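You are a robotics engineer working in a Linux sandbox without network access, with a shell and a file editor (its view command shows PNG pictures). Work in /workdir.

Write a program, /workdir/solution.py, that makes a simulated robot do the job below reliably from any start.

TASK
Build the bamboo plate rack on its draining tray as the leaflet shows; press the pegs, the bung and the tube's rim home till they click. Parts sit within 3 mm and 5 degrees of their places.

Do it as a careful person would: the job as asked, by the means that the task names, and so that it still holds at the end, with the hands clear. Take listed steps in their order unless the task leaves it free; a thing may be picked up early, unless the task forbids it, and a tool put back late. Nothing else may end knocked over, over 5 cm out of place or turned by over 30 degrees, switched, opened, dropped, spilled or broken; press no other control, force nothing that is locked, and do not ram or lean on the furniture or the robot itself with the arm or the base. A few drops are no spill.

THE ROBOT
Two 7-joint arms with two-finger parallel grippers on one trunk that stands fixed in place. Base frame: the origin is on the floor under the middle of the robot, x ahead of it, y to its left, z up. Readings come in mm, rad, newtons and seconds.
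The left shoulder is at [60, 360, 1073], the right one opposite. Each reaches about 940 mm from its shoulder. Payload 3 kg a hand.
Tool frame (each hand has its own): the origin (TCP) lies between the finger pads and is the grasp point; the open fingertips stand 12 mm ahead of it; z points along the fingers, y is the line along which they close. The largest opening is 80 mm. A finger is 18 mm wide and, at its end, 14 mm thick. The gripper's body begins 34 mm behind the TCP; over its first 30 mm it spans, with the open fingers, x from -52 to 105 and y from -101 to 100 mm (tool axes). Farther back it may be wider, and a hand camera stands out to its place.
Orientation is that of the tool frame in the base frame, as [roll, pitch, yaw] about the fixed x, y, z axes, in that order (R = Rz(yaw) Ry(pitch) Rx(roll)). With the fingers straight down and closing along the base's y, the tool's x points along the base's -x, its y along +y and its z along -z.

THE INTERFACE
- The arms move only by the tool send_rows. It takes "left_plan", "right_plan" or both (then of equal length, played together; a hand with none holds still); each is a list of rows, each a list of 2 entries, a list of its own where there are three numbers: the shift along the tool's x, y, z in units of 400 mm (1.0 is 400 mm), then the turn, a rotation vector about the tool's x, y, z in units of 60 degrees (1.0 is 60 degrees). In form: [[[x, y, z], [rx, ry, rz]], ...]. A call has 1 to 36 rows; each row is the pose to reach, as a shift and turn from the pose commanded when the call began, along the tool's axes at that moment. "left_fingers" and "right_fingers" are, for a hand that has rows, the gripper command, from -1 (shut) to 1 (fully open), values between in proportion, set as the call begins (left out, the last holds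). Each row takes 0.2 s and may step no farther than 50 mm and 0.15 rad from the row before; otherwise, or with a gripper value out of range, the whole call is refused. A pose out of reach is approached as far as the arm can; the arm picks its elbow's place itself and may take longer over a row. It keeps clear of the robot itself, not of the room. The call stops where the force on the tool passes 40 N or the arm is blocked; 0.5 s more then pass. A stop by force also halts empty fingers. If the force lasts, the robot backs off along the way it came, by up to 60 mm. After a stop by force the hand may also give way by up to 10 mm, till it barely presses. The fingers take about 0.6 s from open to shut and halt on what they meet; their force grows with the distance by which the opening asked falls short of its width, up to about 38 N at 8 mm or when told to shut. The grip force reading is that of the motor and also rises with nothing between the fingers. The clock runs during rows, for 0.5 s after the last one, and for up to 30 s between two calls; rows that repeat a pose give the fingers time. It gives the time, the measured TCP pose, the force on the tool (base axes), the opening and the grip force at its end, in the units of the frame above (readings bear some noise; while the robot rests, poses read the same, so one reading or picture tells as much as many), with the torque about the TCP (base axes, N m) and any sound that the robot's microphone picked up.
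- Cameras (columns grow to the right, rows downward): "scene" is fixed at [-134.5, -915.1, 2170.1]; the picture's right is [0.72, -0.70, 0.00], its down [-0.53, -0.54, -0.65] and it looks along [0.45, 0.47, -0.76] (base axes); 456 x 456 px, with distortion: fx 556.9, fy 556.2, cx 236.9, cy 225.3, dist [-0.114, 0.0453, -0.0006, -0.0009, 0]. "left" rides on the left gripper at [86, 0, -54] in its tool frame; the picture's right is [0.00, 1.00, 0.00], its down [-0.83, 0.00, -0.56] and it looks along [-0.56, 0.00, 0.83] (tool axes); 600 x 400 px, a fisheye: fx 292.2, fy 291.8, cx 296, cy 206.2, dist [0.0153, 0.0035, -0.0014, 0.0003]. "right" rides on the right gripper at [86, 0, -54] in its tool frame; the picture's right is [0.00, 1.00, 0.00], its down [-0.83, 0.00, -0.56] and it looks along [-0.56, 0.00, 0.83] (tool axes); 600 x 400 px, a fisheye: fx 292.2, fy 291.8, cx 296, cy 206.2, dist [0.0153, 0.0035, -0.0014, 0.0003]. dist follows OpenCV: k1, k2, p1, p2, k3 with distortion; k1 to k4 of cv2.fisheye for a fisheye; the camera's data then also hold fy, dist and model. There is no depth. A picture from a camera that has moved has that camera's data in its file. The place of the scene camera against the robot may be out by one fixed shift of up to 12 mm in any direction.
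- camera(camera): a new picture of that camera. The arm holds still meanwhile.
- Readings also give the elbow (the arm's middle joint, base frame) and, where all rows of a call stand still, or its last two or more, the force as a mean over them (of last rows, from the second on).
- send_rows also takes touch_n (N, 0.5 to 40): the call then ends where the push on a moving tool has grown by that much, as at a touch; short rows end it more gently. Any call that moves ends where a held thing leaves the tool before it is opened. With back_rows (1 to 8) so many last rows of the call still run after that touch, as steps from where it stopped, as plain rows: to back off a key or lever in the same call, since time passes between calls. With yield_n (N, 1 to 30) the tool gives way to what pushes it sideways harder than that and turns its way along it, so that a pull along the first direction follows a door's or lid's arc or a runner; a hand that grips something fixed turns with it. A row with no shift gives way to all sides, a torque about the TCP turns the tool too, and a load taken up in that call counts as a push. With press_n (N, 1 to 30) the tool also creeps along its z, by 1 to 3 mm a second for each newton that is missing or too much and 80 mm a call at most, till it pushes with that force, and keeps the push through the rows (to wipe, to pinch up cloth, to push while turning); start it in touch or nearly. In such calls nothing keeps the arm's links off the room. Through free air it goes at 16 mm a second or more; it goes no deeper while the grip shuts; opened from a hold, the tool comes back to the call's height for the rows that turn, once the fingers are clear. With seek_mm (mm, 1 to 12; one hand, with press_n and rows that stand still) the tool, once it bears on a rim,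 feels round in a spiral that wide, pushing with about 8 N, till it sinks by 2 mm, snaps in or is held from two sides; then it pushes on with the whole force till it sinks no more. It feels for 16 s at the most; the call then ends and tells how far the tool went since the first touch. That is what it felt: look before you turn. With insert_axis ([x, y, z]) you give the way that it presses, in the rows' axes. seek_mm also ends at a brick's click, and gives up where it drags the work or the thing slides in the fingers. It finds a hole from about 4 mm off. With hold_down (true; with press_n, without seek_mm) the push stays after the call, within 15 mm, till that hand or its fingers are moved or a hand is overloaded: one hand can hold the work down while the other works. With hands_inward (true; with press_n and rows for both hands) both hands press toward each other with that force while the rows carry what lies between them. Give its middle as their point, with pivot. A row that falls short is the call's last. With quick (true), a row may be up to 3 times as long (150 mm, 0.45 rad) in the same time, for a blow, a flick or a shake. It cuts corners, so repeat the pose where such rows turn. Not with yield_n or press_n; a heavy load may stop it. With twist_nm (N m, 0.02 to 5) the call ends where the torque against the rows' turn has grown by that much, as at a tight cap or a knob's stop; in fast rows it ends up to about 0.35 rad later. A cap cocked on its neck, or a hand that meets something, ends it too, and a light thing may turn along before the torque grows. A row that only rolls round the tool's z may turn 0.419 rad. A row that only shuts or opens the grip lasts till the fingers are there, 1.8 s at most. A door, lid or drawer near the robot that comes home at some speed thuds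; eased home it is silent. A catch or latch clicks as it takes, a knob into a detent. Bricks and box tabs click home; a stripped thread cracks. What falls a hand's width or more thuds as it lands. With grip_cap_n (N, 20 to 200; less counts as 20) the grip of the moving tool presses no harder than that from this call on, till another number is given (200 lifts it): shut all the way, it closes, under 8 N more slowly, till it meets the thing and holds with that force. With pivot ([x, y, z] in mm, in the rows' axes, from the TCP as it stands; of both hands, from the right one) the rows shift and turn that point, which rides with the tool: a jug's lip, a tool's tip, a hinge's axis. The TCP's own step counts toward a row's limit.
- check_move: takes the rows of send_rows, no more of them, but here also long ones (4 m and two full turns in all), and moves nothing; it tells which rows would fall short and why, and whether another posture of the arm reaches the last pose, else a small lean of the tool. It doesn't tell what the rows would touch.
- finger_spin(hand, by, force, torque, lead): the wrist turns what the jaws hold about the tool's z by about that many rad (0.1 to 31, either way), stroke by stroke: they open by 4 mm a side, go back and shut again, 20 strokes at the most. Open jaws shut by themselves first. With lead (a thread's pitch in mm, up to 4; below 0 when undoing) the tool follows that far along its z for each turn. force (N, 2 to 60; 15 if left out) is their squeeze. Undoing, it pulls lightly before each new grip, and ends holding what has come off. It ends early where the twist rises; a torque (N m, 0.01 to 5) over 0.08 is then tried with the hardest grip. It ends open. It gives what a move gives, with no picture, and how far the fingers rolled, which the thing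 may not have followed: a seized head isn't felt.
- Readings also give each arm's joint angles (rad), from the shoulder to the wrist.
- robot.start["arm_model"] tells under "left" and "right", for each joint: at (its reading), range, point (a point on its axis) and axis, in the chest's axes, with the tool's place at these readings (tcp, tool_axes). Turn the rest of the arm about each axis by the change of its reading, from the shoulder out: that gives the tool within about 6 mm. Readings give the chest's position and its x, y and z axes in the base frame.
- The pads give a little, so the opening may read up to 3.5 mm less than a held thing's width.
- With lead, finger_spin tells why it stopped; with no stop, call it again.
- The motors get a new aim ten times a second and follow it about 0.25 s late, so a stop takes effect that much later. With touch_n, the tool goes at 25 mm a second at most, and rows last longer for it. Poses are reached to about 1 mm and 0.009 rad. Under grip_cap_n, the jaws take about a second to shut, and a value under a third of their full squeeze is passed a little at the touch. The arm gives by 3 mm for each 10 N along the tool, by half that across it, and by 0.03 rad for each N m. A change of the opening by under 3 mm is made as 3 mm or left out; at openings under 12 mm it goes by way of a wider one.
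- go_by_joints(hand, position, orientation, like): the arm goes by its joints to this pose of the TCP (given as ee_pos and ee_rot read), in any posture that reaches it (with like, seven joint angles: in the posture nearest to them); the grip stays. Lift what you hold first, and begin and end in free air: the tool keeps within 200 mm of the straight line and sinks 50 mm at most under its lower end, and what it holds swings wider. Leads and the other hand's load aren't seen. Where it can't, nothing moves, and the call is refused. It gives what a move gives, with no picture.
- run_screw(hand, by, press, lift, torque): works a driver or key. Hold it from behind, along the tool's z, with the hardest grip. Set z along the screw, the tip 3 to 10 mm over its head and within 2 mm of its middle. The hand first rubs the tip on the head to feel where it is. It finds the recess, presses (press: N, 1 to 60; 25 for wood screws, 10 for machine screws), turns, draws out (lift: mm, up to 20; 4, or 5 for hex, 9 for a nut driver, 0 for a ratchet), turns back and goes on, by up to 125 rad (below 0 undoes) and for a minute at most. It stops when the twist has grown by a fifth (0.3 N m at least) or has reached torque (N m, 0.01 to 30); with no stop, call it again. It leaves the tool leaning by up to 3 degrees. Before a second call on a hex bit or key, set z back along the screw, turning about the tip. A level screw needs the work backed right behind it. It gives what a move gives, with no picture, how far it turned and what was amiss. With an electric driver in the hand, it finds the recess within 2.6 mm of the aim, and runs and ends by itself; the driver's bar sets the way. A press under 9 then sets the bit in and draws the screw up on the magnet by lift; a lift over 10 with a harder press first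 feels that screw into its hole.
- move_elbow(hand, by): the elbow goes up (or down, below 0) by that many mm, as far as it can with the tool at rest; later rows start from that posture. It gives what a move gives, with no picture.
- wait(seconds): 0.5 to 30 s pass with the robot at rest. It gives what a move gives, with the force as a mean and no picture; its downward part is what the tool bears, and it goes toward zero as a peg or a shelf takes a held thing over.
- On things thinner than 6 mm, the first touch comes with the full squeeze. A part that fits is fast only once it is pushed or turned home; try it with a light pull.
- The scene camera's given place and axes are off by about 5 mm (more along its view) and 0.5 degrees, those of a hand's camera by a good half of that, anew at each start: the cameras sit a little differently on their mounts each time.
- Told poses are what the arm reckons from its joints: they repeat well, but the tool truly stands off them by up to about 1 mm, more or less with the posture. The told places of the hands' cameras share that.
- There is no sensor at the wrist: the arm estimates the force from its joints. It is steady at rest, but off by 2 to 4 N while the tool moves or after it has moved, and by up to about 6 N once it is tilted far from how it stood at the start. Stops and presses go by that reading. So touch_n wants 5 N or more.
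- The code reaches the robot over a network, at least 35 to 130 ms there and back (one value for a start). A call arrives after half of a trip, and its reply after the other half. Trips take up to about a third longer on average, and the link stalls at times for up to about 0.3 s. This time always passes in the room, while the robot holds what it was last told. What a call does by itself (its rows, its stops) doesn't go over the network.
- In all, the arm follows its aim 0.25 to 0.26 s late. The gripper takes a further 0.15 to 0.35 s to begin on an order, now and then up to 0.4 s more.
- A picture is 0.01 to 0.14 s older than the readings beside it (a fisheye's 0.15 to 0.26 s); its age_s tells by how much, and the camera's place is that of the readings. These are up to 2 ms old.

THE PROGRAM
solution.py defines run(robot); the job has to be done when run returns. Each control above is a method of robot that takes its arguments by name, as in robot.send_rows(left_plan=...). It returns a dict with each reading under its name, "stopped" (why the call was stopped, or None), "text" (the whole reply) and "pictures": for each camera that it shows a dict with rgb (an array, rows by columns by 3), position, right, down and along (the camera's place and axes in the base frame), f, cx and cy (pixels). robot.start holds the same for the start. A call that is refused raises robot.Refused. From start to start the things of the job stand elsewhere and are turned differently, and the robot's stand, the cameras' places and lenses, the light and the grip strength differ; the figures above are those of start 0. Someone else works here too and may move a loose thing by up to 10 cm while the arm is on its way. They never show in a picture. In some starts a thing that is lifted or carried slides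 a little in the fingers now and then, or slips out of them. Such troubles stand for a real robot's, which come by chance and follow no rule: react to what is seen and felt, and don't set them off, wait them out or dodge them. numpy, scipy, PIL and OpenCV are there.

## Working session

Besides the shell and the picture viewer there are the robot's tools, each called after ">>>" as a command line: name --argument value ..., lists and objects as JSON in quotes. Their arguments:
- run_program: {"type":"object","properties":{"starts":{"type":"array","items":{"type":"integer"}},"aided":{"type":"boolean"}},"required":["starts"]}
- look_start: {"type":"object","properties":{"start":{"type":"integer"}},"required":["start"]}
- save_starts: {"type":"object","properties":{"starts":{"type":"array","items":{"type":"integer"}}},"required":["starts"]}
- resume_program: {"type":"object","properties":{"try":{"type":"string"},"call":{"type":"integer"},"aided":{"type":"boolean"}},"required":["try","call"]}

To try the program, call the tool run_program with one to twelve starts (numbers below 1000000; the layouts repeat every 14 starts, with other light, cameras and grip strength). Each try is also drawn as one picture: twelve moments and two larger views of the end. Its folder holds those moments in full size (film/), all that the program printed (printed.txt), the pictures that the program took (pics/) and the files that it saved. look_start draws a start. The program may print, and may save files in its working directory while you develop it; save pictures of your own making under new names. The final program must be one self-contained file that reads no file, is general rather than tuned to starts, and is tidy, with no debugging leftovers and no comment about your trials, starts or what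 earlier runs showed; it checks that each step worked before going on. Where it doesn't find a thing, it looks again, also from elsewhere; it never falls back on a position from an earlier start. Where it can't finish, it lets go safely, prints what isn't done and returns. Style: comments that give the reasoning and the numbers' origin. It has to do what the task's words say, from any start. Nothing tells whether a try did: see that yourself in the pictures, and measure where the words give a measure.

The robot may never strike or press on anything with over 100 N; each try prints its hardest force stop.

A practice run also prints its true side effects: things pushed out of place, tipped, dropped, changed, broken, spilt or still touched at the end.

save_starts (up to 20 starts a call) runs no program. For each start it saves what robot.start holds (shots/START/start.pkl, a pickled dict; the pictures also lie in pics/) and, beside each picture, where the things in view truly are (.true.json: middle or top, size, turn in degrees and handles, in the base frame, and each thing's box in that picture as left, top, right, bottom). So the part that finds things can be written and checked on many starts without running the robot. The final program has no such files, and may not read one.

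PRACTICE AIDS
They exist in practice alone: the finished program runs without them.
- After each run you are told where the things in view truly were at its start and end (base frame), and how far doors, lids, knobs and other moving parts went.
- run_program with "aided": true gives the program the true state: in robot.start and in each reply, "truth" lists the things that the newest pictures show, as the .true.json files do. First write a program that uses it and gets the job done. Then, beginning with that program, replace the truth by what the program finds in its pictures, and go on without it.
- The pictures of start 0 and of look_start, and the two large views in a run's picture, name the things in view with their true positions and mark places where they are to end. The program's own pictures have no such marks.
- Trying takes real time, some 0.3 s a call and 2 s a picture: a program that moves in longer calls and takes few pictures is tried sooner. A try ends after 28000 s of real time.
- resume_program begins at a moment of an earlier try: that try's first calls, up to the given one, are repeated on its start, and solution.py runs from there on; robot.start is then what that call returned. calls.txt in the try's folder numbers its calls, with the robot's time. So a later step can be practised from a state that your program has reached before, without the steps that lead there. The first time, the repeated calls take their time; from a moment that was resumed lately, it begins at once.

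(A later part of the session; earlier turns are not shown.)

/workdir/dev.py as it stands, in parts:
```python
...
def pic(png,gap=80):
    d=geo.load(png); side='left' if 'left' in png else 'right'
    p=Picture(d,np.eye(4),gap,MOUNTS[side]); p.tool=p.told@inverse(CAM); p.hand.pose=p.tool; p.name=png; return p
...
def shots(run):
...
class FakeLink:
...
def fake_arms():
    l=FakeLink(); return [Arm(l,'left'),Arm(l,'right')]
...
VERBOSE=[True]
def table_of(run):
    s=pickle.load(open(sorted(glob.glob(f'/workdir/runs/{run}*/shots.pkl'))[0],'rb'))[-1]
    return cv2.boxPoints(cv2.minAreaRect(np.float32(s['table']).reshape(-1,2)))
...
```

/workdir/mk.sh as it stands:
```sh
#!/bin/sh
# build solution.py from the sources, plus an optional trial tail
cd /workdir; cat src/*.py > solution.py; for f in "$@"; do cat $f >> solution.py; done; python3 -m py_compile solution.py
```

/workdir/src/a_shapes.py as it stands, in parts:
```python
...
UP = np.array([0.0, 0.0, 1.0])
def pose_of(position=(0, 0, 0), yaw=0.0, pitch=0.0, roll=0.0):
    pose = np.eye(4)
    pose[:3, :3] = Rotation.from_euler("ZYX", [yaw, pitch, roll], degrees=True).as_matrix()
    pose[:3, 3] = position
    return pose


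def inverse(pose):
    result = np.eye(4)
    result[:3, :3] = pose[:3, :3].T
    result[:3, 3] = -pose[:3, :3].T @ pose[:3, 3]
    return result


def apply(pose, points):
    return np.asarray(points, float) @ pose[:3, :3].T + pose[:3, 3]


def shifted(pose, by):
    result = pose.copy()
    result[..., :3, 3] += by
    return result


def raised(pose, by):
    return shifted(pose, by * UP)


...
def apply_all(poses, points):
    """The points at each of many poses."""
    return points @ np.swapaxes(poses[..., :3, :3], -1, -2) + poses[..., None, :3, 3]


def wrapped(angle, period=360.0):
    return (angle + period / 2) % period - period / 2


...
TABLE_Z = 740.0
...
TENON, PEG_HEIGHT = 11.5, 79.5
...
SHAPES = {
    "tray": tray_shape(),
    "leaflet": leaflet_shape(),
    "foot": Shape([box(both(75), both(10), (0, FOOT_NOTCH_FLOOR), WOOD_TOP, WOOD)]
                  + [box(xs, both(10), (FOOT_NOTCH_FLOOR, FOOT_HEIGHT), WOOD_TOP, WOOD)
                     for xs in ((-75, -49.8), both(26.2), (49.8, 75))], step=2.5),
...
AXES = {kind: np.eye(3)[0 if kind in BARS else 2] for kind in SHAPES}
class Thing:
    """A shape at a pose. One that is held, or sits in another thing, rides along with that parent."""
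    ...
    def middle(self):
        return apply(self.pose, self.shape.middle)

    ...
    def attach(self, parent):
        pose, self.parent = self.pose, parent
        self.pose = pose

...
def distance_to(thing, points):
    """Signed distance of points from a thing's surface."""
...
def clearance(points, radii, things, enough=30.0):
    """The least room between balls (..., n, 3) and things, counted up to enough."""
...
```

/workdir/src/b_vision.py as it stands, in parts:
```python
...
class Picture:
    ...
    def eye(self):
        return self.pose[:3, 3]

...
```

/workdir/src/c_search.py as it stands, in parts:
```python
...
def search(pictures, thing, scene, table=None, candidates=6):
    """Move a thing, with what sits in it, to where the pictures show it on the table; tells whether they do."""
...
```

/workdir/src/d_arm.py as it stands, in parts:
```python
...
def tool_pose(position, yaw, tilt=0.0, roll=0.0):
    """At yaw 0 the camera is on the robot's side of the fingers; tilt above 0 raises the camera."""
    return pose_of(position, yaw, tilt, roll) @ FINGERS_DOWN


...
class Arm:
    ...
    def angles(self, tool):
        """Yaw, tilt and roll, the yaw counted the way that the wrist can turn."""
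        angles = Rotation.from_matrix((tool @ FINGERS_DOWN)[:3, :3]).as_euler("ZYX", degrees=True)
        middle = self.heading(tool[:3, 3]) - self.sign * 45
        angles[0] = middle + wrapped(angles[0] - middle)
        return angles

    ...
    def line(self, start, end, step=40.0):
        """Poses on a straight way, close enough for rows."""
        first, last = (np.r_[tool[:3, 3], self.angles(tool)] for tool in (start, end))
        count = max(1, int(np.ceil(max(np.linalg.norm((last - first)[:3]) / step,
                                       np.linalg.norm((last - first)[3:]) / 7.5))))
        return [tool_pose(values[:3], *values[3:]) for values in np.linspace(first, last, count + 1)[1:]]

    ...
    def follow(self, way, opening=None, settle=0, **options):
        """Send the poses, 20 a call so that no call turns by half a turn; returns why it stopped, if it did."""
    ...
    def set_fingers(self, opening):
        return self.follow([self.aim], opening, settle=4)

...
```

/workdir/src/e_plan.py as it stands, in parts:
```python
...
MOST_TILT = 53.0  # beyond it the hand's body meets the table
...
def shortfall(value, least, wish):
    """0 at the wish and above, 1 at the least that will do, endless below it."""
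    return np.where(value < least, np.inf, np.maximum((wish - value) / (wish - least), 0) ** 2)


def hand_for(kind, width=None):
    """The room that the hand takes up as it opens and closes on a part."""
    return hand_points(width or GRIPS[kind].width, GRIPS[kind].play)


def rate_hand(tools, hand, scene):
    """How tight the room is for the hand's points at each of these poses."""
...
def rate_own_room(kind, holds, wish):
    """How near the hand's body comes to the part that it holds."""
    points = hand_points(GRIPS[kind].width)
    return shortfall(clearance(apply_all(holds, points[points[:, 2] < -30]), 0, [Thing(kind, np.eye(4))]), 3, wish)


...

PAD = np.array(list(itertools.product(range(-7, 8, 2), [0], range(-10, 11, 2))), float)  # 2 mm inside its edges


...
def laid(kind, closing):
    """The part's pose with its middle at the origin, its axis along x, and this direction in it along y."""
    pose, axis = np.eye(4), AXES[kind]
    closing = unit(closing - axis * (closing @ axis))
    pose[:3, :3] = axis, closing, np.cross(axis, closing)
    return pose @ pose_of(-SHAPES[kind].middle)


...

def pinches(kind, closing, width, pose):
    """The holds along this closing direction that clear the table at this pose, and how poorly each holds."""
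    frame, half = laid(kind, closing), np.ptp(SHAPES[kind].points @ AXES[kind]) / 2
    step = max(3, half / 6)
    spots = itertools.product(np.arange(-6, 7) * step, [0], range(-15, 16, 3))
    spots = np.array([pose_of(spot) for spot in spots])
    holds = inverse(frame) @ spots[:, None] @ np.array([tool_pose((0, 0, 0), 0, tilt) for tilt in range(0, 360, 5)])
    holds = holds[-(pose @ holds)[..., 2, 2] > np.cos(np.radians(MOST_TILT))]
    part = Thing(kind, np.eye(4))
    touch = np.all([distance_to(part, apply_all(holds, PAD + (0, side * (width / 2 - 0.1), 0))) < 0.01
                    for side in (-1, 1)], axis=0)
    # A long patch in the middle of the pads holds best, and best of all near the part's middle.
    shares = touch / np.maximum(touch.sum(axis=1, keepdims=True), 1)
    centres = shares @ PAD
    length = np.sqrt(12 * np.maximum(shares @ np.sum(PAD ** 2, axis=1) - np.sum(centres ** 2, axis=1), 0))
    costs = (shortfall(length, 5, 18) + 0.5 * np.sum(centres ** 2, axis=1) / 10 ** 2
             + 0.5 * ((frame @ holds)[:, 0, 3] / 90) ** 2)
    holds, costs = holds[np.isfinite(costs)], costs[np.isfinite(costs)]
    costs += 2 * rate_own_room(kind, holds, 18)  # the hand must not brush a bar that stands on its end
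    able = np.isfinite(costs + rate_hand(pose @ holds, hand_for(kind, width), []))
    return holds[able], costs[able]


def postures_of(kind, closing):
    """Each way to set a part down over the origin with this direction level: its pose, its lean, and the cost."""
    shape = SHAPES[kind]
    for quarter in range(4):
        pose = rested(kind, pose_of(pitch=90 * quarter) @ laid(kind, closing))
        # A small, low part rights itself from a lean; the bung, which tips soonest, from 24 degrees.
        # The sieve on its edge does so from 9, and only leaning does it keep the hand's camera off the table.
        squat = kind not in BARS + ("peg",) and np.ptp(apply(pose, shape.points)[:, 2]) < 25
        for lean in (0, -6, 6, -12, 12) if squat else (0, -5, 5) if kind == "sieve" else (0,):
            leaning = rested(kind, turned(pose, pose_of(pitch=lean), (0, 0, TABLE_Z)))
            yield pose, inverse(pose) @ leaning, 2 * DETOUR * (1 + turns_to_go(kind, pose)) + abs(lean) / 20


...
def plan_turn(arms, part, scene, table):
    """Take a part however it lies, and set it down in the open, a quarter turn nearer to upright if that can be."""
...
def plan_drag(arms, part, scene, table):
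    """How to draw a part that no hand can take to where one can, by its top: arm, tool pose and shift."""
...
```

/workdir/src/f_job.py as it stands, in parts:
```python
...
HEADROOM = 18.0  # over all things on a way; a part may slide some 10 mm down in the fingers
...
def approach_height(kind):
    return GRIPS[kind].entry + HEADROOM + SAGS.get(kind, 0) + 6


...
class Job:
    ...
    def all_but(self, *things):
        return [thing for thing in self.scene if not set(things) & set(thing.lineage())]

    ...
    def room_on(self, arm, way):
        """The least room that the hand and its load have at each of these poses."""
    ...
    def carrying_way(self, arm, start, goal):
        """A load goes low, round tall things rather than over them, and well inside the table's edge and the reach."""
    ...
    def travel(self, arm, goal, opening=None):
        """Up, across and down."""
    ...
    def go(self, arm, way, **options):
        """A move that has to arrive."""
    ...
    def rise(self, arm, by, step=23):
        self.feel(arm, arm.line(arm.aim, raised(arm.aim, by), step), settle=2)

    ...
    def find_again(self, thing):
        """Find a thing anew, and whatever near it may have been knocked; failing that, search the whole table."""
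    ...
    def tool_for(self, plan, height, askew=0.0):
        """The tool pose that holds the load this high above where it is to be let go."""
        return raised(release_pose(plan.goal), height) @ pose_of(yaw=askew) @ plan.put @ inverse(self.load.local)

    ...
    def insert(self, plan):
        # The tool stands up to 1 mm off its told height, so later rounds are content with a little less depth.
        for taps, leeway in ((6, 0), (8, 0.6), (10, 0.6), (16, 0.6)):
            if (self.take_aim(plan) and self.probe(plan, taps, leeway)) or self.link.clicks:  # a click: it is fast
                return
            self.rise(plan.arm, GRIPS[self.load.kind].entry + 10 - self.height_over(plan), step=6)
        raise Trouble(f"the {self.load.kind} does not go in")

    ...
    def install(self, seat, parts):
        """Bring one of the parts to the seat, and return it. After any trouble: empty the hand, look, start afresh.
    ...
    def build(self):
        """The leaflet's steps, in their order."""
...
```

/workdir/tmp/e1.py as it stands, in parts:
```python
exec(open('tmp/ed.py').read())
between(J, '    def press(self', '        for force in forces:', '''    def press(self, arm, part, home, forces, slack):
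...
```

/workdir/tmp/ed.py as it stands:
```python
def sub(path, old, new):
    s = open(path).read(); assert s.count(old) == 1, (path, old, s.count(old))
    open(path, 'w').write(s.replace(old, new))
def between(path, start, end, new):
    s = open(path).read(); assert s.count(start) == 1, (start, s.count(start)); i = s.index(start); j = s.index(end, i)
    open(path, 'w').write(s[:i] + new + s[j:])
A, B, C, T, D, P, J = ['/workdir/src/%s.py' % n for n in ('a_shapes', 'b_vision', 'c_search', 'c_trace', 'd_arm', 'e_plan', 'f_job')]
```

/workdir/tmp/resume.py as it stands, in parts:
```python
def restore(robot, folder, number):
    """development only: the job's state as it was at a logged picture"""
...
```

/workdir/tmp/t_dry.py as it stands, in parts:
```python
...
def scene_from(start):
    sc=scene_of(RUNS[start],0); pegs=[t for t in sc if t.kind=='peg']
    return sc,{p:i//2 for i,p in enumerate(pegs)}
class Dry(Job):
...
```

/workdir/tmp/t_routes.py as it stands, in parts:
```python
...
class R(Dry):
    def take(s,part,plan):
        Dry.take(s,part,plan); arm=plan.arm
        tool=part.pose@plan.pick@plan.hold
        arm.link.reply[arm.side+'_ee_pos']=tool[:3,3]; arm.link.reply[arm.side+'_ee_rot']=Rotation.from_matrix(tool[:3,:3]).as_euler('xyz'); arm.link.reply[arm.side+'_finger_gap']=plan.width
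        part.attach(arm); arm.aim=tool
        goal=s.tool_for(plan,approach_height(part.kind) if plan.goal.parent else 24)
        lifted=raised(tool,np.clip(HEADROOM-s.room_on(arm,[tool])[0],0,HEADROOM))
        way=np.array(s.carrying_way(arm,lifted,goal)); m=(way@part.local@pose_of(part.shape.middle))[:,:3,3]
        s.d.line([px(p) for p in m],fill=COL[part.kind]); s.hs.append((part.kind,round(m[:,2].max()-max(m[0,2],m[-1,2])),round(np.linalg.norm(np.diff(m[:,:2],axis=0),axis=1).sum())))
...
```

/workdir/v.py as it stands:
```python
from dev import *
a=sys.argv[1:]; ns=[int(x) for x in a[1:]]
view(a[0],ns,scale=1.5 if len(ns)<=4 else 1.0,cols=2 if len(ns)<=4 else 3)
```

```bash
cd /workdir && ./py v.py 052_start120 301 307 >/dev/null; python3 -c "
from PIL import Image
im=Image.open('tmp/a.png'); print(im.size)"; sed -n 92,108p src/a_shapes.py; sed -n 200,254p src/a_shapes.py; sed -n 23,47p src/d_arm.py
```

```text
(1800, 600)
# ----------------------------------------------------------------------------

# How surfaces look beside the table's green: log brightness, log R/G and log G/B.
# Taking them relative to the table removes exposure and colour cast.
TABLE, WHITE_TOP, WHITE, WOOD_TOP, WOOD, BROWN_TOP, BROWN, ORANGE, STEEL_TOP, STEEL, HOLE, UNKNOWN = range(12)
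LOOKS = np.array([
    [0.0, 0.0, 0.0], [1.15, 0.19, -0.19], [0.8, 0.19, -0.19], [0.35, 0.45, 0.32], [-0.1, 0.47, 0.40],
    [0.15, 0.50, 0.15], [-0.35, 0.50, 0.20], [0.25, 0.85, 0.60], [0.6, 0.15, -0.22], [-0.4, 0.08, -0.1],
    [-1.0, 0.35, 0.10], [0.0, 0.0, 0.0]])
# Steel mirrors the light, so beside white it may be the brighter or the darker; but it is always a little bluer.
STEEL_BESIDE_WHITE = np.array([0.0, -0.065, -0.08])
MATERIAL = np.array([TABLE, WHITE, WHITE, WOOD, WOOD, BROWN, BROWN, ORANGE, STEEL, STEEL, HOLE, UNKNOWN])

# half holds a box's half sizes, or a cylinder's radius, bore radius and half height.
Solid = namedtuple("Solid", "is_round centre half top side")


def hole_at(at, radius, z):
    return cylinder(radius, (z, z + 0.02), HOLE, HOLE, at)


def tray_shape():
    (x, y), corner, wall = TRAY_HALF, 12.0, 3.0
    high = (0, TRAY_WALL)
    solids = [box(both(x - wall), both(y - wall), (0, TRAY_FLOOR), WHITE, WHITE),
              cylinder(31, (0, SOCKET_TOP), WHITE_TOP, WHITE, SOCKET_AT, bore=27.6),
              cylinder(10.7, (0, BOSS_TOP), WHITE_TOP, WHITE, BOSS_AT), hole_at(BOSS_AT, 6.15, BOSS_TOP)]
    for sign in (-1, 1):
        solids.append(box(both(x - corner), (sign * y, sign * (y - wall)), high, WHITE_TOP, WHITE))
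        solids.append(box((sign * x, sign * (x - wall)), both(y - corner), high, WHITE_TOP, WHITE))
        for other in (-1, 1):
            solids.append(cylinder(corner, high, UNKNOWN, UNKNOWN, (sign * (x - corner), other * (y - corner))))
        for at in FOOT_XS:
            for xs, ys in (((-13.6, -10.8), (55, 78)), ((10.8, 13.6), (55, 78)), (both(13.6), (75.7, 78.7))):
                solids.append(box(at + np.array(xs), sign * np.array(ys), (0, BRACKET_TOP), WHITE_TOP, WHITE))
    return Shape(solids, step=4.0)


def leaflet_shape():
    """A 450 mm wide card that leans back by 42 degrees, as steps that enclose it; its x points back."""
    return Shape([box((0.9 * z - 3, 200), both(228), (z, z + 20)) for z in range(0, 220, 20)], step=20.0)


SHAPES = {
    "tray": tray_shape(),
    "leaflet": leaflet_shape(),
    "foot": Shape([box(both(75), both(10), (0, FOOT_NOTCH_FLOOR), WOOD_TOP, WOOD)]
                  + [box(xs, both(10), (FOOT_NOTCH_FLOOR, FOOT_HEIGHT), WOOD_TOP, WOOD)
                     for xs in ((-75, -49.8), both(26.2), (49.8, 75))], step=2.5),
    "rail": Shape([box(both(113), both(11), (RAIL_NOTCH, RAIL_HEIGHT), WOOD_TOP, WOOD)]
                  + [box(xs, both(11), (0, RAIL_NOTCH), WOOD_TOP, WOOD)
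                     for xs in ((-113, -107), both(85), (107, 113))]
                  + [hole_at((x, 0), 4.86, RAIL_HEIGHT) for x in HOLE_XS]),
    "peg": Shape([cylinder(4.5, (0, TENON), WOOD, WOOD), cylinder(6.5, (TENON, PEG_HEIGHT - 3), WOOD, WOOD),
                  cylinder(5.0, (PEG_HEIGHT - 3, PEG_HEIGHT - 1), WOOD_TOP, WOOD_TOP)], step=2.0),
    "bung": Shape([cylinder(5.6, (0, BUNG_STEM), ORANGE, ORANGE),
                   cylinder(10.5, (BUNG_STEM, BUNG_HEIGHT), ORANGE, ORANGE)], step=1.5),
    "sieve": Shape([cylinder(26.8, (1.6, SIEVE_HEIGHT), STEEL_TOP, STEEL), cylinder(25, (0, 1.6), STEEL, STEEL)], step=2.0),
    "tube": Shape([cylinder(27, (0, TUBE_HEIGHT), WOOD_TOP, WOOD, bore=23.5)], step=2.5),
    "rim": Shape([cylinder(29.8, (RIM_SKIRT, RIM_HEIGHT), WHITE_TOP, WHITE, bore=23),
                  cylinder(29.8, (0, RIM_SKIRT), WHITE, WHITE, bore=27.4),
                  box(both(23), both(1.6), (RIM_SKIRT, RIM_HEIGHT), WHITE_TOP, WHITE)], step=2.0),
    "holder": Shape([box(both(106), both(38), (0, HOLDER_HEIGHT), BROWN_TOP, BROWN)]
                    + [hole_at(at, 5.0, HOLDER_HEIGHT) for at in HOLDER_HOLES]),
}


BARS = ("foot", "rail")
# The parts look the same from both ends, or from all sides, so it is only this axis and its roll that matter.
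AXES = {kind: np.eye(3)[0 if kind in BARS else 2] for kind in SHAPES}



def tool_pose(position, yaw, tilt=0.0, roll=0.0):
    """At yaw 0 the camera is on the robot's side of the fingers; tilt above 0 raises the camera."""
    return pose_of(position, yaw, tilt, roll) @ FINGERS_DOWN


@functools.cache
def hand_points(gap, play=0.0):
    """Points on the hand (tool frame), measured in pictures by the other hand; the fingers may open by play more."""
    def block(xs, ys, zs, step):
        axes = [np.linspace(*ends, int(np.ceil(abs(ends[1] - ends[0]) / step)) + 1) for ends in (xs, ys, zs)]
        return np.stack(np.meshgrid(*axes), axis=-1).reshape(-1, 3)

    # The body's front, the box on its back, and the camera.
    parts = [block(both(19), both(92), (-34, -34), 12), block(both(26), both(102), (-48, -48), 14),
             block((-52, -28), both(16), (-43, -88), 16), block((80, 112), both(14), (-66, -78), 12),
             block((88, 100), both(14), (-47, -47), 10)]
    for sign in (-1, 1):
        parts.append(block((sign * 26, sign * 26), both(100), (-64, -100), 18))
        parts.append(block((sign * 31, sign * 31), both(95), (-122, -122), 18))
        inner, outer = gap / 2, (gap + play) / 2
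        for half, ys, zs, step in ((9, (0, 14), (-6, 4), 10), (9, (0, 14), (12, 12), 3),
                                   (9.5, (10, 20), (-18, -18), 8), (10, (8, 26), (-29, -29), 10)):
            parts.append(block(both(half), (sign * (inner + ys[0]), sign * (outer + ys[1])), zs, step))
    return np.vstack(parts)
```

View /workdir/tmp/a.png

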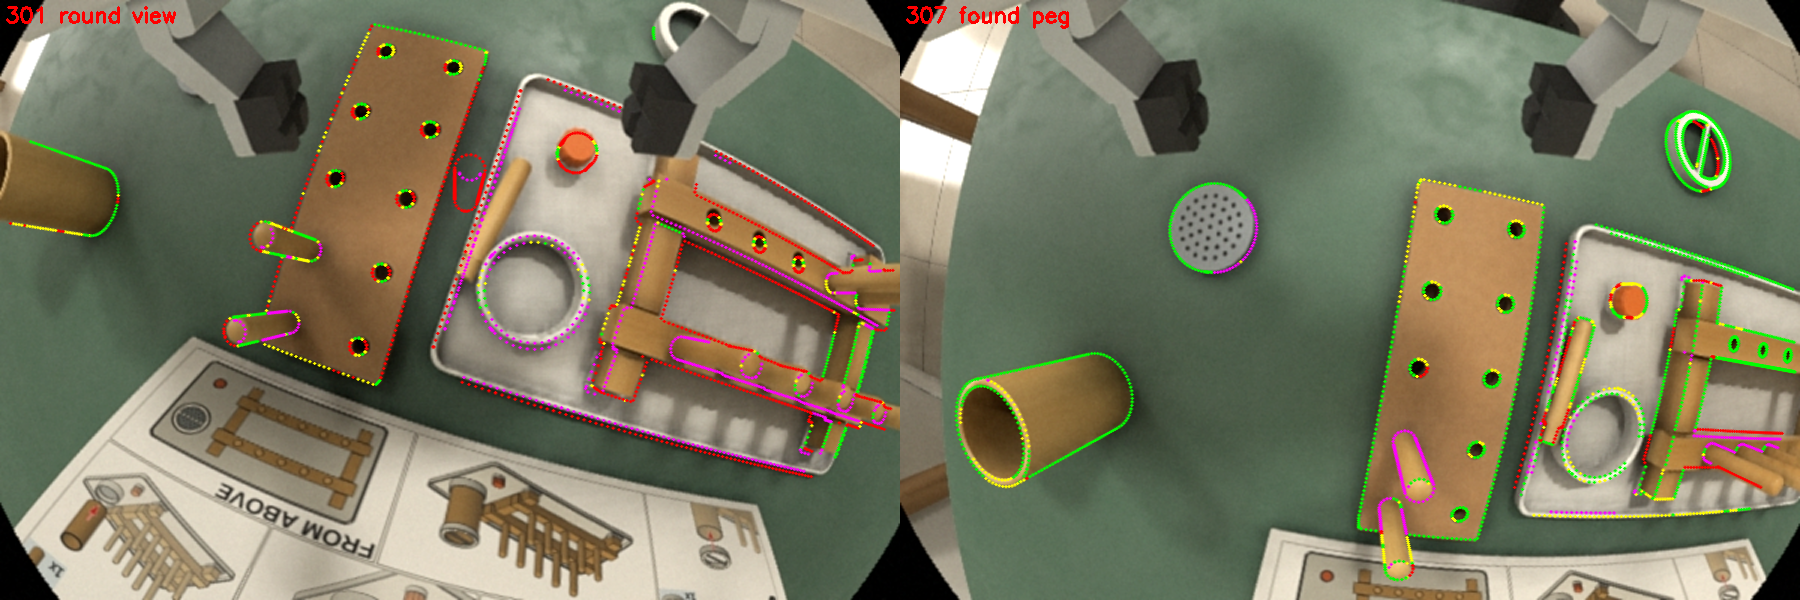

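```bash
cd /workdir && sed -n 8,26p src/a_shapes.py | head -5; grep -n "^TRAY_HALF\|^SOCKET_AT\|^BOSS\|^FOOT_XS\|^PEG_\|^TENON\|^TRAY_\|^RAIL_\|^FOOT_\|^BUNG\|^HOLE_XS\|^SEATS" -A0 src/a_shapes.py; cat > tmp/t_pegslips.py <<'E'
from dev import *
import glob,re,os
for f in sorted(glob.glob('/workdir/runs/0[2-5]*/log.txt')):
    L=open(f).read().split('\n'); run=f.split('/')[-2]
    for i,l in enumerate(L):
        if l.startswith('SLIPPED peg'):
            at=[float(v) for v in re.findall(r'-?[0-9.]+',l)][:3]
            fo=[m for m in L[i:i+40] if m.startswith('found peg')]
            if not fo: continue
            n=int(re.search(r'pic(\d+)',fo[0]).group(1))
            try: p=[p for p in shots(run) if p.number==n and p.what=='found'][0]
            except Exception as e: print(run,'no shot'); continue
            tray=p.scene[0]; v=[float(v) for v in re.findall(r'-?[0-9]+\.[0-9]*',fo[0])]
            res=open(f.replace('log.txt','printed.txt')).read().strip().split('\n')[0][:40]
            print(run,'slip',np.round(apply(inverse(tray.pose),np.array(at))[:2]),'lands',np.round(apply(inverse(tray.pose),np.array(v[:3]))),'up %.1f'%v[5],'True' in fo[0],res)
E
./py tmp/t_pegslips.py
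```

```text
import contextlib
import copy
import functools
import itertools
174:TRAY_HALF = (165.0, 95.0)
175:TRAY_FLOOR, TRAY_WALL = 3.5, 12.0
176:FOOT_XS, BRACKET_TOP = (-134.0, 58.0), 9.0
177:RAIL_X, RAIL_YS = -38.0, (38.0, -38.0)
178:SOCKET_AT, SOCKET_TOP = (122.0, 34.0), 22.5
179:BOSS_AT, BOSS_TOP = (122.0, -52.0), 11.0
180:FOOT_NOTCH_FLOOR, FOOT_HEIGHT = 16.0, 24.0
181:RAIL_NOTCH, RAIL_HEIGHT = 6.0, 22.0
182:HOLE_XS = (-72.0, -36.0, 0.0, 36.0, 72.0)
183:TENON, PEG_HEIGHT = 11.5, 79.5
184:BUNG_STEM, BUNG_HEIGHT = 8.0, 20.0
--
191:SEATS = {"bung": [pose_of((*BOSS_AT, BOSS_TOP - BUNG_STEM))],
030_start14 slip [151.  19.] lands [181. -30.   6.] up -0.0 True gave up: no hand can take the peg
030_start17 slip [222. -39.] lands [152. -35.  18.] up -0.2 True Not finished: no hand can take the tube.
030_start17 slip [184.  -2.] lands [212.  30.  10.] up -0.0 True Not finished: no hand can take the tube.
030_start19 slip [156. -91.] lands [161. -70.  19.] up -0.2 True gave up: stopped in row 12 (right hand):
032_start16 slip [140. -10.] lands [105. -25.  10.] up -0.0 True gave up: the arm fell short of its way
032_start24 slip [206. -64.] lands [223. -70.  43.] up 1.0 True The rack is built.
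032_start26 slip [ -23. -103.] lands [  -8. -140.   39.] up 1.0 True Not finished: the sieve can't be brought
039_start49 slip [  71. -134.] lands [  83. -138.    6.] up -0.0 True The rack is built.
048_start82 slip [  41. -269.] lands [  52. -300.   54.] up 1.0 True The rack is built.
050_start103 slip [188.  94.] lands [177. 120.   6.] up 0.0 True Not finished: no hand can take the tube.
051_start111 slip [ 37. 115.] lands [ 20. 136.   6.] up -0.0 True Not finished: no hand can take the peg.
051_start115 slip [ 139. -128.] lands [ 139. -128.   39.] up 1.0 False Not finished: the fingers did not close 
052_start120 slip [173.  -2.] lands [154.   4.  14.] up -0.1 True Not finished: no hand can take the peg.
052_start126 slip [248.  78.] lands [273.  75.  44.] up 0.9 True The rack is built.
```

```bash
cd /workdir && cat > tmp/t_mc_make.py <<'E'
"""scenes with a peg dropped somewhere along its way, settled on what lies under it"""
import sys; sys.path.insert(0,'/workdir/tmp')
from t_dry import *
import pickle
from scipy import optimize
rng=np.random.default_rng(int(sys.argv[1])); out=[]
SH=SHAPES['peg']; line=np.c_[np.zeros((30,2)),np.linspace(2,PEG_HEIGHT-5,30)]; radii=np.where(line[:,2]<TENON+5,4.5,6.5)
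def pose(v,z): return pose_of((v[0],v[1],z),v[2],90+v[3])@pose_of(-SH.middle)
def height(v,scene):
    zs=np.arange(TABLE_Z+60,TABLE_Z+4,-0.25); P=apply(pose(v,0),line)[None]+zs[:,None,None]*UP
    ok=(clearance(P,radii,scene,1.0)>=-0.1)&((P[...,2]-radii).min(axis=1)>=TABLE_Z-0.1)
    if not ok[0]: return 1e3
    return zs[np.argmin(ok)-1] if not ok.all() else zs[-1]
def settle(v,scene):
    h=height(v,scene)
    for s in np.geomspace(1,0.2,160):
        w=v+s*rng.normal(size=4)*[2.5,2.5,5,5]; k=height(w,scene)
        if k<h or (k==h and abs(w[3])<abs(v[3]) and h>TABLE_Z+7): v,h=w,k
    return pose(v,h),h
class R(Dry):
    def take(s,part,plan):
        Dry.take(s,part,plan); arm=plan.arm
        if part.kind!='peg': return
        tool=part.pose@plan.pick@plan.hold
        arm.link.reply[arm.side+'_ee_pos']=tool[:3,3]; arm.link.reply[arm.side+'_ee_rot']=Rotation.from_matrix(tool[:3,:3]).as_euler('xyz'); arm.link.reply[arm.side+'_finger_gap']=plan.width
        part.attach(arm); arm.aim=tool
        goal=s.tool_for(plan,approach_height(part.kind) if plan.goal.parent else 24)
        lifted=raised(tool,np.clip(HEADROOM-s.room_on(arm,[tool])[0],0,HEADROOM))
        way=np.array(s.carrying_way(arm,lifted,goal)); m=(way@part.local@pose_of(part.shape.middle))[:,:3,3]
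        rest=[Thing(t.kind,t.pose) if t.kind=='leaflet' else t for t in s.all_but(part)]
        for _ in range(2):
            while True:
                at=m[rng.integers(int(len(m)*0.7))]
                P,h=settle(np.r_[at[:2]+rng.normal(size=2)*25,rng.uniform(0,360),0],[t for t in rest if np.linalg.norm(t.middle[:2]-at[:2])<t.shape.radius+120])
                if h<900: break
            out.append((s.start,[(t.kind,t.pose,rest.index(t.parent) if t.parent in rest else None) for t in rest],P,plan.goal.pose))
    def set_up_tube(s): pass
for start in map(int,sys.argv[2:]):
    made=scene_from(start); job=R(FakeLink().robot); job.scene,job.columns=made; job.tray=job.scene[0]; job.tray_origin=job.tray.middle; job.table=table; job.out=[]; job.start=start
    job.build(); print(start,len(out),flush=True)
pickle.dump(out,open('tmp/mc_%s.pkl'%sys.argv[1],'wb'))
E
(./py tmp/t_mc_make.py 1 0 1 2 3 4 > tmp/o1.txt 2>&1 &  ./py tmp/t_mc_make.py 2 5 6 8 11 12 > tmp/o2.txt 2>&1; wait); tail -n3 tmp/o1.txt tmp/o2.txt
```

```text
==> tmp/o1.txt <==
2 60
3 80
4 100

==> tmp/o2.txt <==
8 60
11 80
12 100
```

```bash
cd /workdir && cat > tmp/t_mc.py <<'E'
"""which dropped pegs can be taken"""
from dev import *
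import pickle,time
VERBOSE[0]=False
table=table_of('027_start0')
CASES=pickle.load(open('tmp/mc_1.pkl','rb'))+pickle.load(open('tmp/mc_2.pkl','rb'))
def load(i):
    start,things,P,goal=CASES[i]; scene=[Thing(k,p) for k,p,_ in things]
    for t,(_,_,par) in zip(scene,things):
        if par is not None: t.attach(scene[par])
    return scene,Thing('peg',P)
def judge(i):
    scene,part=load(i); arms=fake_arms(); t=time.time()
    plan=plan_turn(arms,part,scene,table); how='take %.1f'%plan.cost
    if not plan.arm:
        arm,tool,shift=plan_drag(arms,part,scene,table); how='drag %d'%np.linalg.norm(shift) if arm else 'NONE'
    local=inverse(scene[0].pose)@part.pose
    return '%d L%d %s at %s axis %s %.0fs'%(i,CASES[i][0],how,np.round(apply(local,part.shape.middle)),np.round(local[:3,2],1),time.time()-t)
if __name__=='__main__':
    for i in eval(sys.argv[1]): print(judge(i),flush=True)
E
(./py tmp/t_mc.py "range(0,200,2)" > tmp/o1.txt 2>&1 &  ./py tmp/t_mc.py "range(1,200,2)" > tmp/o2.txt 2>&1; wait); cat tmp/o1.txt tmp/o2.txt | sort -n > tmp/mc0.txt; awk '{print $3}' tmp/mc0.txt | sort | uniq -c; grep -v take tmp/mc0.txt | tr -s ' '
```

```text
Still running in the background as job /tmp/bash_jobs.1000/5b9a341fef3e (pid 15428).
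```

```bash
cat /tmp/bash_jobs.1000/5b9a341fef3e/stdout | cut -c1-80
```

```text
     24 NONE
     43 drag
    133 take
2 L0 drag 25 at [ 92. -34. 10.] axis [ 0.5 -0.9 0. ] 7s
3 L0 NONE at [ 2. -70. 10.] axis [-0.9 -0.3 0. ] 6s
4 L0 drag 25 at [13. 13. 21.] axis [-0.9 0.2 -0.3] 7s
5 L0 drag 25 at [177. 9. 6.] axis [-0. 1. 0.] 10s
7 L0 drag 119 at [86. 2. 10.] axis [-0.1 1. 0. ] 8s
16 L0 drag 24 at [179. 53. 6.] axis [-0. 1. 0.] 8s
17 L0 drag 80 at [174. 69. 6.] axis [0. 1. 0.] 8s
22 L1 NONE at [176. 17. 6.] axis [ 0.2 -1. -0. ] 6s
34 L1 drag 49 at [87. -2. 10.] axis [ 0.1 -1. 0. ] 9s
35 L1 NONE at [192. 30. 6.] axis [-0.2 -1. 0. ] 7s
36 L1 NONE at [188. 25. 6.] axis [-0.3 -0.9 -0. ] 6s
38 L1 drag 120 at [183. 13. 6.] axis [-0.2 -1. -0. ] 7s
44 L2 NONE at [243. 52. 22.] axis [-0.1 1. -0. ] 15s
45 L2 drag 49 at [176. -1. 7.] axis [-0.1 1. 0. ] 8s
46 L2 drag 25 at [213. 88. 22.] axis [0.2 1. 0. ] 14s
49 L2 drag 80 at [291. 38. 7.] axis [ 0.1 1. -0. ] 11s
51 L2 drag 24 at [ 69. -113. 6.] axis [ 1. -0.1 0. ] 12s
59 L2 drag 49 at [274. 193. 15.] axis [ 0.8 0.6 -0.2] 7s
63 L3 NONE at [ 1. -64. 11.] axis [ 1. -0. 0.] 8s
64 L3 drag 24 at [252. -58. 21.] axis [-0.9 0.4 0. ] 16s
65 L3 drag 25 at [111. -6. 10.] axis [-1. 0.3 0. ] 7s
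73 L3 drag 25 at [188. -37. 6.] axis [-0.4 -0.9 0. ] 9s
76 L3 drag 25 at [ 56. -85. 10.] axis [ 1. -0. 0.] 10s
77 L3 drag 25 at [179. -86. 6.] axis [-0.7 -0.8 -0. ] 11s
81 L4 drag 24 at [ 4. 284. 6.] axis [ 0.9 0.3 -0. ] 11s
82 L4 drag 50 at [-82. 226. 6.] axis [-0.1 1. 0. ] 13s
83 L4 drag 25 at [-55. 166. 6.] axis [ 0.2 1. -0. ] 13s
84 L4 NONE at [-66. 300. 21.] axis [-0.9 0.3 0. ] 16s
85 L4 drag 49 at [-117. 365. 6.] axis [ 1. -0.1 -0. ] 9s
86 L4 drag 50 at [-103. 229. 6.] axis [-1. 0. 0.] 11s
89 L4 drag 80 at [-98. 328. 21.] axis [-0.7 -0.7 0. ] 10s
90 L4 NONE at [-36. 78. 10.] axis [ 1. 0. -0.] 9s
92 L4 drag 25 at [-68. 131. 6.] axis [ 1. -0.2 -0. ] 14s
95 L4 drag 25 at [-19. 116. 6.] axis [ 0.9 -0.4 0. ] 15s
101 L5 drag 25 at [198. -7. 6.] axis [ 0.3 -1. 0. ] 15s
102 L5 NONE at [194. 49. 7.] axis [-0.6 0.8 0. ] 6s
107 L5 drag 50 at [244. 88. 21.] axis [-0.4 -0.9 0. ] 21s
108 L5 NONE at [258. 210. 6.] axis [ 0.9 -0.3 0. ] 6s
113 L5 drag 49 at [184. 24. 6.] axis [-0.1 1. -0. ] 14s
120 L6 NONE at [-27. -74. 10.] axis [ 1. -0.1 -0. ] 11s
121 L6 NONE at [-39. -74. 10.] axis [ 1. 0.3 -0. ] 9s
123 L6 NONE at [-39. -69. 10.] axis [ 1. -0.3 0. ] 10s
124 L6 drag 25 at [ -13. -132. 6.] axis [-0.9 0.5 0. ] 13s
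128 L6 drag 25 at [ -70. -168. 21.] axis [-1. -0. 0.] 36s
129 L6 NONE at [-134. -180. 14.] axis [ 0.9 -0.4 0.3] 24s
130 L6 drag 25 at [ -83. -217. 21.] axis [ 0.6 -0.8 0. ] 31s
135 L6 NONE at [ -4. -70. 10.] axis [-1. 0.2 0. ] 9s
142 L8 NONE at [91. -2. 10.] axis [ 0.3 -1. 0. ] 8s
145 L8 drag 80 at [179. -12. 6.] axis [-0.1 1. 0. ] 8s
146 L8 NONE at [147. -23. 10.] axis [0.2 1. 0. ] 7s
147 L8 drag 50 at [ 94. -17. 10.] axis [-0.3 1. 0. ] 9s
148 L8 drag 80 at [180. -18. 6.] axis [-0. 1. -0.] 10s
149 L8 NONE at [226. 144. 6.] axis [-0.9 -0.4 0. ] 5s
152 L8 drag 25 at [100. -49. 10.] axis [-0.3 -1. -0. ] 13s
163 L11 drag 50 at [ 83. 153. 7.] axis [0.8 0.7 0. ] 10s
164 L11 NONE at [ 43. 216. 22.] axis [-1. 0.1 -0. ] 23s
166 L11 drag 25 at [-90. 210. 7.] axis [0.7 0.7 0. ] 9s
167 L11 NONE at [-27. 184. 22.] axis [0.9 0.3 0. ] 15s
168 L11 drag 119 at [-37. 134. 21.] axis [ 1. -0.3 0. ] 17s
170 L11 drag 24 at [110. -7. 10.] axis [-0.9 0.3 0. ] 12s
174 L11 NONE at [-40. 83. 10.] axis [-1. 0.1 -0. ] 9s
175 L11 NONE at [-4. 58. 10.] axis [ 1. -0.1 0. ] 11s
176 L11 NONE at [-83. 102. 6.] axis [-1. -0. -0.] 5s
178 L11 NONE at [-18. 9. 10.] axis [1. 0.1 0. ] 11s
179 L11 drag 80 at [-80. 79. 15.] axis [0.7 0.7 0.2] 8s
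183 L12 drag 25 at [ 37. -342. 21.] axis [-0.7 0.8 0. ] 20s
194 L12 drag 25 at [ 35. -293. 6.] axis [0.9 0.3 0. ] 16s
```

```bash
cd /workdir && grep -H "^drag" runs/*/log.txt | grep -v None | cut -c6-170 | head -30; cat tmp/drop.py; cat tmp/resume.py; cat tmp/x_c.py
```

```text
032_start16/log.txt:drag bung (right [135.  27.   0.] [ 638.26 -297.64  774.78] [-23.49   8.55   0.  ])
032_start16/log.txt:drag rail (left [-0. -0.  0.] [731.04 173.57 774.  ] [25.  0.  0.])
032_start22/log.txt:drag foot (left [-180.   27.    0.] [867.45 111.32 791.22] [-4.34 24.62  0.  ])
032_start22/log.txt:drag rail (left [15.  0.  0.] [680.46 410.33 774.  ] [25.  0.  0.])
032_start24/log.txt:drag foot (left [30. -0.  0.] [636.71 173.11 776.  ] [25.  0.  0.])
032_start26/log.txt:drag bung (right [15.  0.  0.] [ 578.99 -224.31  772.  ] [25.  0.  0.])
032_start26/log.txt:drag foot (left [15.  0.  0.] [791.76 226.38 792.37] [-25.   0.   0.])
032_start26/log.txt:drag rail (left [-150.   -0.    0.] [768.29 382.93 774.  ] [25.  0.  0.])
032_start26/log.txt:drag sieve (right [165.  27.   0.] [ 898.18 -381.14  763.78] [-19.15  16.07   0.  ])
032_start26/log.txt:drag sieve (right [165.  20.   0.] [ 881.18 -365.98  763.35] [-23.49   8.55   0.  ])
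032_start26/log.txt:drag sieve (right [135.  20.   0.] [ 855.98 -358.75  763.35] [12.5  21.65  0.  ])
032_start26/log.txt:drag sieve (right [135.  20.   0.] [ 867.45 -337.13  763.35] [-12.5   21.65   0.  ])
032_start26/log.txt:drag sieve (right [135.  20.   0.] [ 855.84 -316.19  763.35] [-23.49   8.55   0.  ])
032_start26/log.txt:drag sieve (right [ 0. -0.  0.] [ 828.96 -304.28  761.  ] [-23.49   8.55   0.  ])
032_start26/log.txt:drag sieve (right [45.  0.  0.] [ 806.12 -296.15  761.  ] [-25.   0.   0.])
032_start26/log.txt:drag sieve (right [45.  0.  0.] [ 781.95 -295.37  761.  ] [25.  0.  0.])
032_start26/log.txt:drag sieve (right [45.  0.  0.] [ 807.02 -296.79  761.  ] [-25.   0.   0.])
032_start26/log.txt:drag sieve (right [45.  0.  0.] [ 782.77 -296.32  761.  ] [25.  0.  0.])
032_start26/log.txt:drag sieve (right [45.  0.  0.] [ 807.19 -296.96  761.  ] [-25.   0.   0.])
032_start26/log.txt:drag sieve (right [45.  0.  0.] [ 782.07 -297.3   761.  ] [25.  0.  0.])
032_start26/log.txt:drag sieve (right [45.  0.  0.] [ 806.47 -297.63  761.  ] [-25.   0.   0.])
032_start26/log.txt:drag sieve (right [45.  0.  0.] [ 781.74 -297.73  761.  ] [25.  0.  0.])
032_start26/log.txt:drag sieve (right [45.  0.  0.] [ 805.58 -298.14  761.  ] [-25.   0.   0.])

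# development: let parts fall on their way, to try the recovery
import time as _time
_seed = int(_time.time() * 1000) % 100000; _rng = np.random.default_rng(_seed); note("seed", _seed)
CHANCE = dict(bung=0.7, foot=0.7, rail=0.7, peg=0.03, sieve=0.9, tube=0.8, rim=0.9)
_take, _go, _install, _armed, _dropped = Job.take, Job.go, Job.install, [False], set()
def _take2(self, part, plan):
    _take(self, part, plan); _armed[0] = part not in _dropped and _rng.random() < CHANCE[part.kind]; _dropped.add(part)
def _go2(self, arm, way, **options):
    if self.load and _armed[0]:
        _armed[0] = False; k = int(min(_rng.integers(2, 15), len(way) - 1))
        self.feel(arm, way[:k]); note("DROP", self.load.kind, k, len(way), self.load.middle)
        arm.follow(way[k:k + 2], min(arm.gap + 10, 80), settle=1); arm.follow([arm.aim], 0, settle=4)
        self.feel(arm, [arm.aim])
    return _go(self, arm, way, **options)
_fill = Job.fill
def _fill2(self, rail):
    try: _fill(self, rail)
    except Trouble as e: note("TROUBLE", "GAVE UP", e); print("gave up:", e); self.empty_hand()
Job.take, Job.go, Job.fill = _take2, _go2, _fill2
_plan_step, _dragged = plan_step, set()
def plan_step(arms, part, seat, scene, table):
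    if part in _dropped and part not in _dragged and part.parent is None and np.ptp(part.points[:, 2]) < 60:
        _dragged.add(part)
        if _rng.random() < 0.4: return NO_PLAN
    return _plan_step(arms, part, seat, scene, table)


def restore(robot, folder, number):
    """development only: the job's state as it was at a logged picture"""
    start = pickle.load(open("/workdir/shots/0/start.pkl", "rb"))
    robot.start.setdefault("arm_model", start["arm_model"])
    job = Job(robot)
    shots = [s for s in pickle.load(open(f"/workdir/runs/{folder}/shots.pkl", "rb")) if s["number"] <= number]
    arms = {arm.side: arm for arm in job.arms}
    last = shots[-1]
    job.scene = [Thing(k, pose) for k, pose, _ in last["scene"]]
    for t, (k, pose, par) in zip(job.scene, last["scene"]):
        if par is not None: t.attach(arms[par] if isinstance(par, str) else job.scene[par])
    job.tray = job.scene[0]; job.tray_origin = job.tray.middle
    if "mounts" in last:
        for arm in job.arms: arm.mount.local = last["mounts"][arm.side]
        job.columns = {job.scene[i]: c for i, c in last["columns"].items()}; job.table = last["table"]; job.working = arms.get(last["working"])
    else:
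        arm = min(job.arms, key=lambda a: np.linalg.norm(a.tool - last["tool"])); arm.mount.local = last["mount"]; job.working = arm
        job.table = np.float32([[520, -600], [1000, -600], [1000, 600], [520, 600]])[:, None]
    _count[0] = number
    return job

def _run(robot):
    job=restore(robot,"043_start54",600)
    tube,=job.loose("tube")
    job.fallen.add(tube)
    job.set_up_tube()
    job.withdraw()
    print("done",job.fitted)
```

```bash
cd /workdir && python3 - <<'E'
exec(open('tmp/ed.py').read())
sub(P,'''PAD = np.array(list(itertools.product(range(-7, 8, 2), [0], range(-10, 11, 2))), float)  # 2 mm inside its edges
''','''PAD = np.array(list(itertools.product(range(-9, 10, 2), [0], range(-12, 13, 2))), float)
INNER_PAD = PAD[(np.abs(PAD) <= (7, 0, 10)).all(axis=1)]  # 2 mm inside its edges
''')
between(P,'''def pinches(kind''','''def postures_of(kind''','''def rate_contact(kind, holds, width, pad):
    """How poorly these points of the pads hold a part, so far apart: a long patch in their middle does best."""
    touch = np.all([distance_to(Thing(kind, np.eye(4)), apply_all(holds, pad + (0, side * width / 2, 0))) < 0.01
                    for side in (-1, 1)], axis=0)
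    shares = touch / np.maximum(touch.sum(axis=1, keepdims=True), 1)
    centres = shares @ pad
    length = np.sqrt(12 * np.maximum(shares @ np.sum(pad ** 2, axis=1) - np.sum(centres ** 2, axis=1), 0))
    return shortfall(length, 5, 18) + 0.5 * np.sum(centres ** 2, axis=1) / 10 ** 2


def pinches(kind, closing, width, pose):
    """The holds along this closing direction that clear the table at this pose, and how poorly each holds."""
    frame, half = laid(kind, closing), np.ptp(SHAPES[kind].points @ AXES[kind]) / 2
    step = max(3, half / 6)
    spots = itertools.product(np.arange(-6, 7) * step, [0], range(-15, 16, 3))
    spots = np.array([pose_of(spot) for spot in spots])
    holds = inverse(frame) @ spots[:, None] @ np.array([tool_pose((0, 0, 0), 0, tilt) for tilt in range(0, 360, 5)])
    holds = holds[-(pose @ holds)[..., 2, 2] > np.cos(np.radians(MOST_TILT))]
    costs = rate_contact(kind, holds, width - 0.2, INNER_PAD)
    if kind == "peg":  # beside the tray's wall it can only be nipped, with the fingertips up to 3 mm above its axis
        costs = np.minimum(costs, 6 + rate_contact(kind, holds, width - 1.5, PAD))
    costs += 0.5 * ((frame @ holds)[:, 0, 3] / 90) ** 2  # best of all near the part's middle
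    holds, costs = holds[np.isfinite(costs)], costs[np.isfinite(costs)]
    costs += 2 * rate_own_room(kind, holds, 18)  # the hand must not brush a bar that stands on its end
    able = np.isfinite(costs + rate_hand(pose @ holds, hand_for(kind, width), []))
    return holds[able], costs[able]


''')
E
cat > tmp/t_120.py <<'E'
from dev import *
import time
p=[p for p in shots('052_start120') if p.number==307 and p.what=='found'][0]; scene=p.scene
part=min([t for t in scene if t.kind=='peg'],key=lambda t:np.linalg.norm(t.middle-(755,-123,753))); arms=fake_arms(); t=time.time()
plan=plan_turn(arms,part,[t for t in scene if t is not part],table_of('052_start120'))
print(plan.cost,time.time()-t)
if plan.arm: print(plan.arm.side,plan.arm.angles(part.pose@plan.hold),(part.pose@plan.hold)[:3,3],plan.hold[:3,3],plan.goal.middle,plan.goal.pose[2,:3])
E
./py tmp/t_120.py; (./py tmp/t_mc.py "[3,63,90,120,121,123,135,146,174,175]" > tmp/o1.txt 2>&1 &  ./py tmp/t_mc.py "[2,4,7,34,65,76,142,147,152,170]" > tmp/o2.txt 2>&1; wait); cat tmp/o1.txt tmp/o2.txt | tr -s ' '
```

```text
16.43826611550928 18.31086826324463
right [-10.76  -5.05   0.  ] [ 734.87 -118.99  766.85] [15.    0.04 58.88] [ 620.   -480.    746.42] [ 1.  0. -0.]
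3 L0 take 16.6 at [ 2. -70. 10.] axis [-0.9 -0.3 0. ] 21s
63 L3 drag 24 at [ 1. -64. 11.] axis [ 1. -0. 0.] 17s
90 L4 NONE at [-36. 78. 10.] axis [ 1. 0. -0.] 17s
120 L6 take 18.0 at [-27. -74. 10.] axis [ 1. -0.1 -0. ] 21s
121 L6 NONE at [-39. -74. 10.] axis [ 1. 0.3 -0. ] 17s
123 L6 take 17.2 at [-39. -69. 10.] axis [ 1. -0.3 0. ] 21s
135 L6 NONE at [ -4. -70. 10.] axis [-1. 0.2 0. ] 16s
146 L8 drag 25 at [147. -23. 10.] axis [0.2 1. 0. ] 14s
174 L11 NONE at [-40. 83. 10.] axis [-1. 0.1 -0. ] 16s
175 L11 NONE at [-4. 58. 10.] axis [ 1. -0.1 0. ] 17s
2 L0 drag 25 at [ 92. -34. 10.] axis [ 0.5 -0.9 0. ] 18s
4 L0 take 17.6 at [13. 13. 21.] axis [-0.9 0.2 -0.3] 16s
7 L0 drag 50 at [86. 2. 10.] axis [-0.1 1. 0. ] 17s
34 L1 drag 49 at [87. -2. 10.] axis [ 0.1 -1. 0. ] 16s
65 L3 drag 24 at [111. -6. 10.] axis [-1. 0.3 0. ] 14s
76 L3 take 16.8 at [ 56. -85. 10.] axis [ 1. -0. 0.] 19s
142 L8 drag 50 at [91. -2. 10.] axis [ 0.3 -1. 0. ] 15s
147 L8 drag 24 at [ 94. -17. 10.] axis [-0.3 1. 0. ] 16s
152 L8 take 17.5 at [100. -49. 10.] axis [-0.3 -1. -0. ] 20s
170 L11 take 19.6 at [110. -7. 10.] axis [-0.9 0.3 0. ] 22s
```

```bash
cd /workdir && cat > tmp/x_d.py <<'E'

def _run(robot):
    job=restore(robot,"052_start120",307)
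    part=min([t for t in job.scene if t.kind=='peg'],key=lambda t:np.linalg.norm(t.middle-(755,-123,753)))
    job.install(Thing("peg",np.eye(4)),[part])
    job.find_again(part); print("peg at",part.middle,part.pose[:3,2])
    arm=job.arms[1]
    for h in (2,3,4,5):
        axis=part.pose[:3,2]; yaw=wrapped(np.degrees(np.arctan2(axis[1],axis[0])),180)
        tool=tool_pose(part.middle+(0,0,12+h),yaw)
        job.travel(arm,raised(tool,40),21); job.go(arm,arm.line(arm.aim,tool,4),settle=2); arm.set_fingers(0); gaps=[arm.gap]
        arm.follow(arm.line(arm.aim,raised(tool,6),3),settle=2); gaps.append(arm.gap)
        for d in (60,0):
            arm.follow(arm.line(arm.aim,shifted(raised(tool,6),(d,0,0)),24),settle=2); gaps.append(arm.gap)
        arm.follow([arm.aim],settle=25); gaps.append(arm.gap)
        arm.follow(arm.line(arm.aim,tool,2),settle=2); arm.set_fingers(21); job.rise(arm,45)
        print("h",h,np.round(gaps,1)); job.find_again(part); print("peg at",part.middle,part.pose[:3,2])
E
./mk.sh tmp/log.py tmp/resume.py tmp/x_d.py
```

```text
(no output)
```

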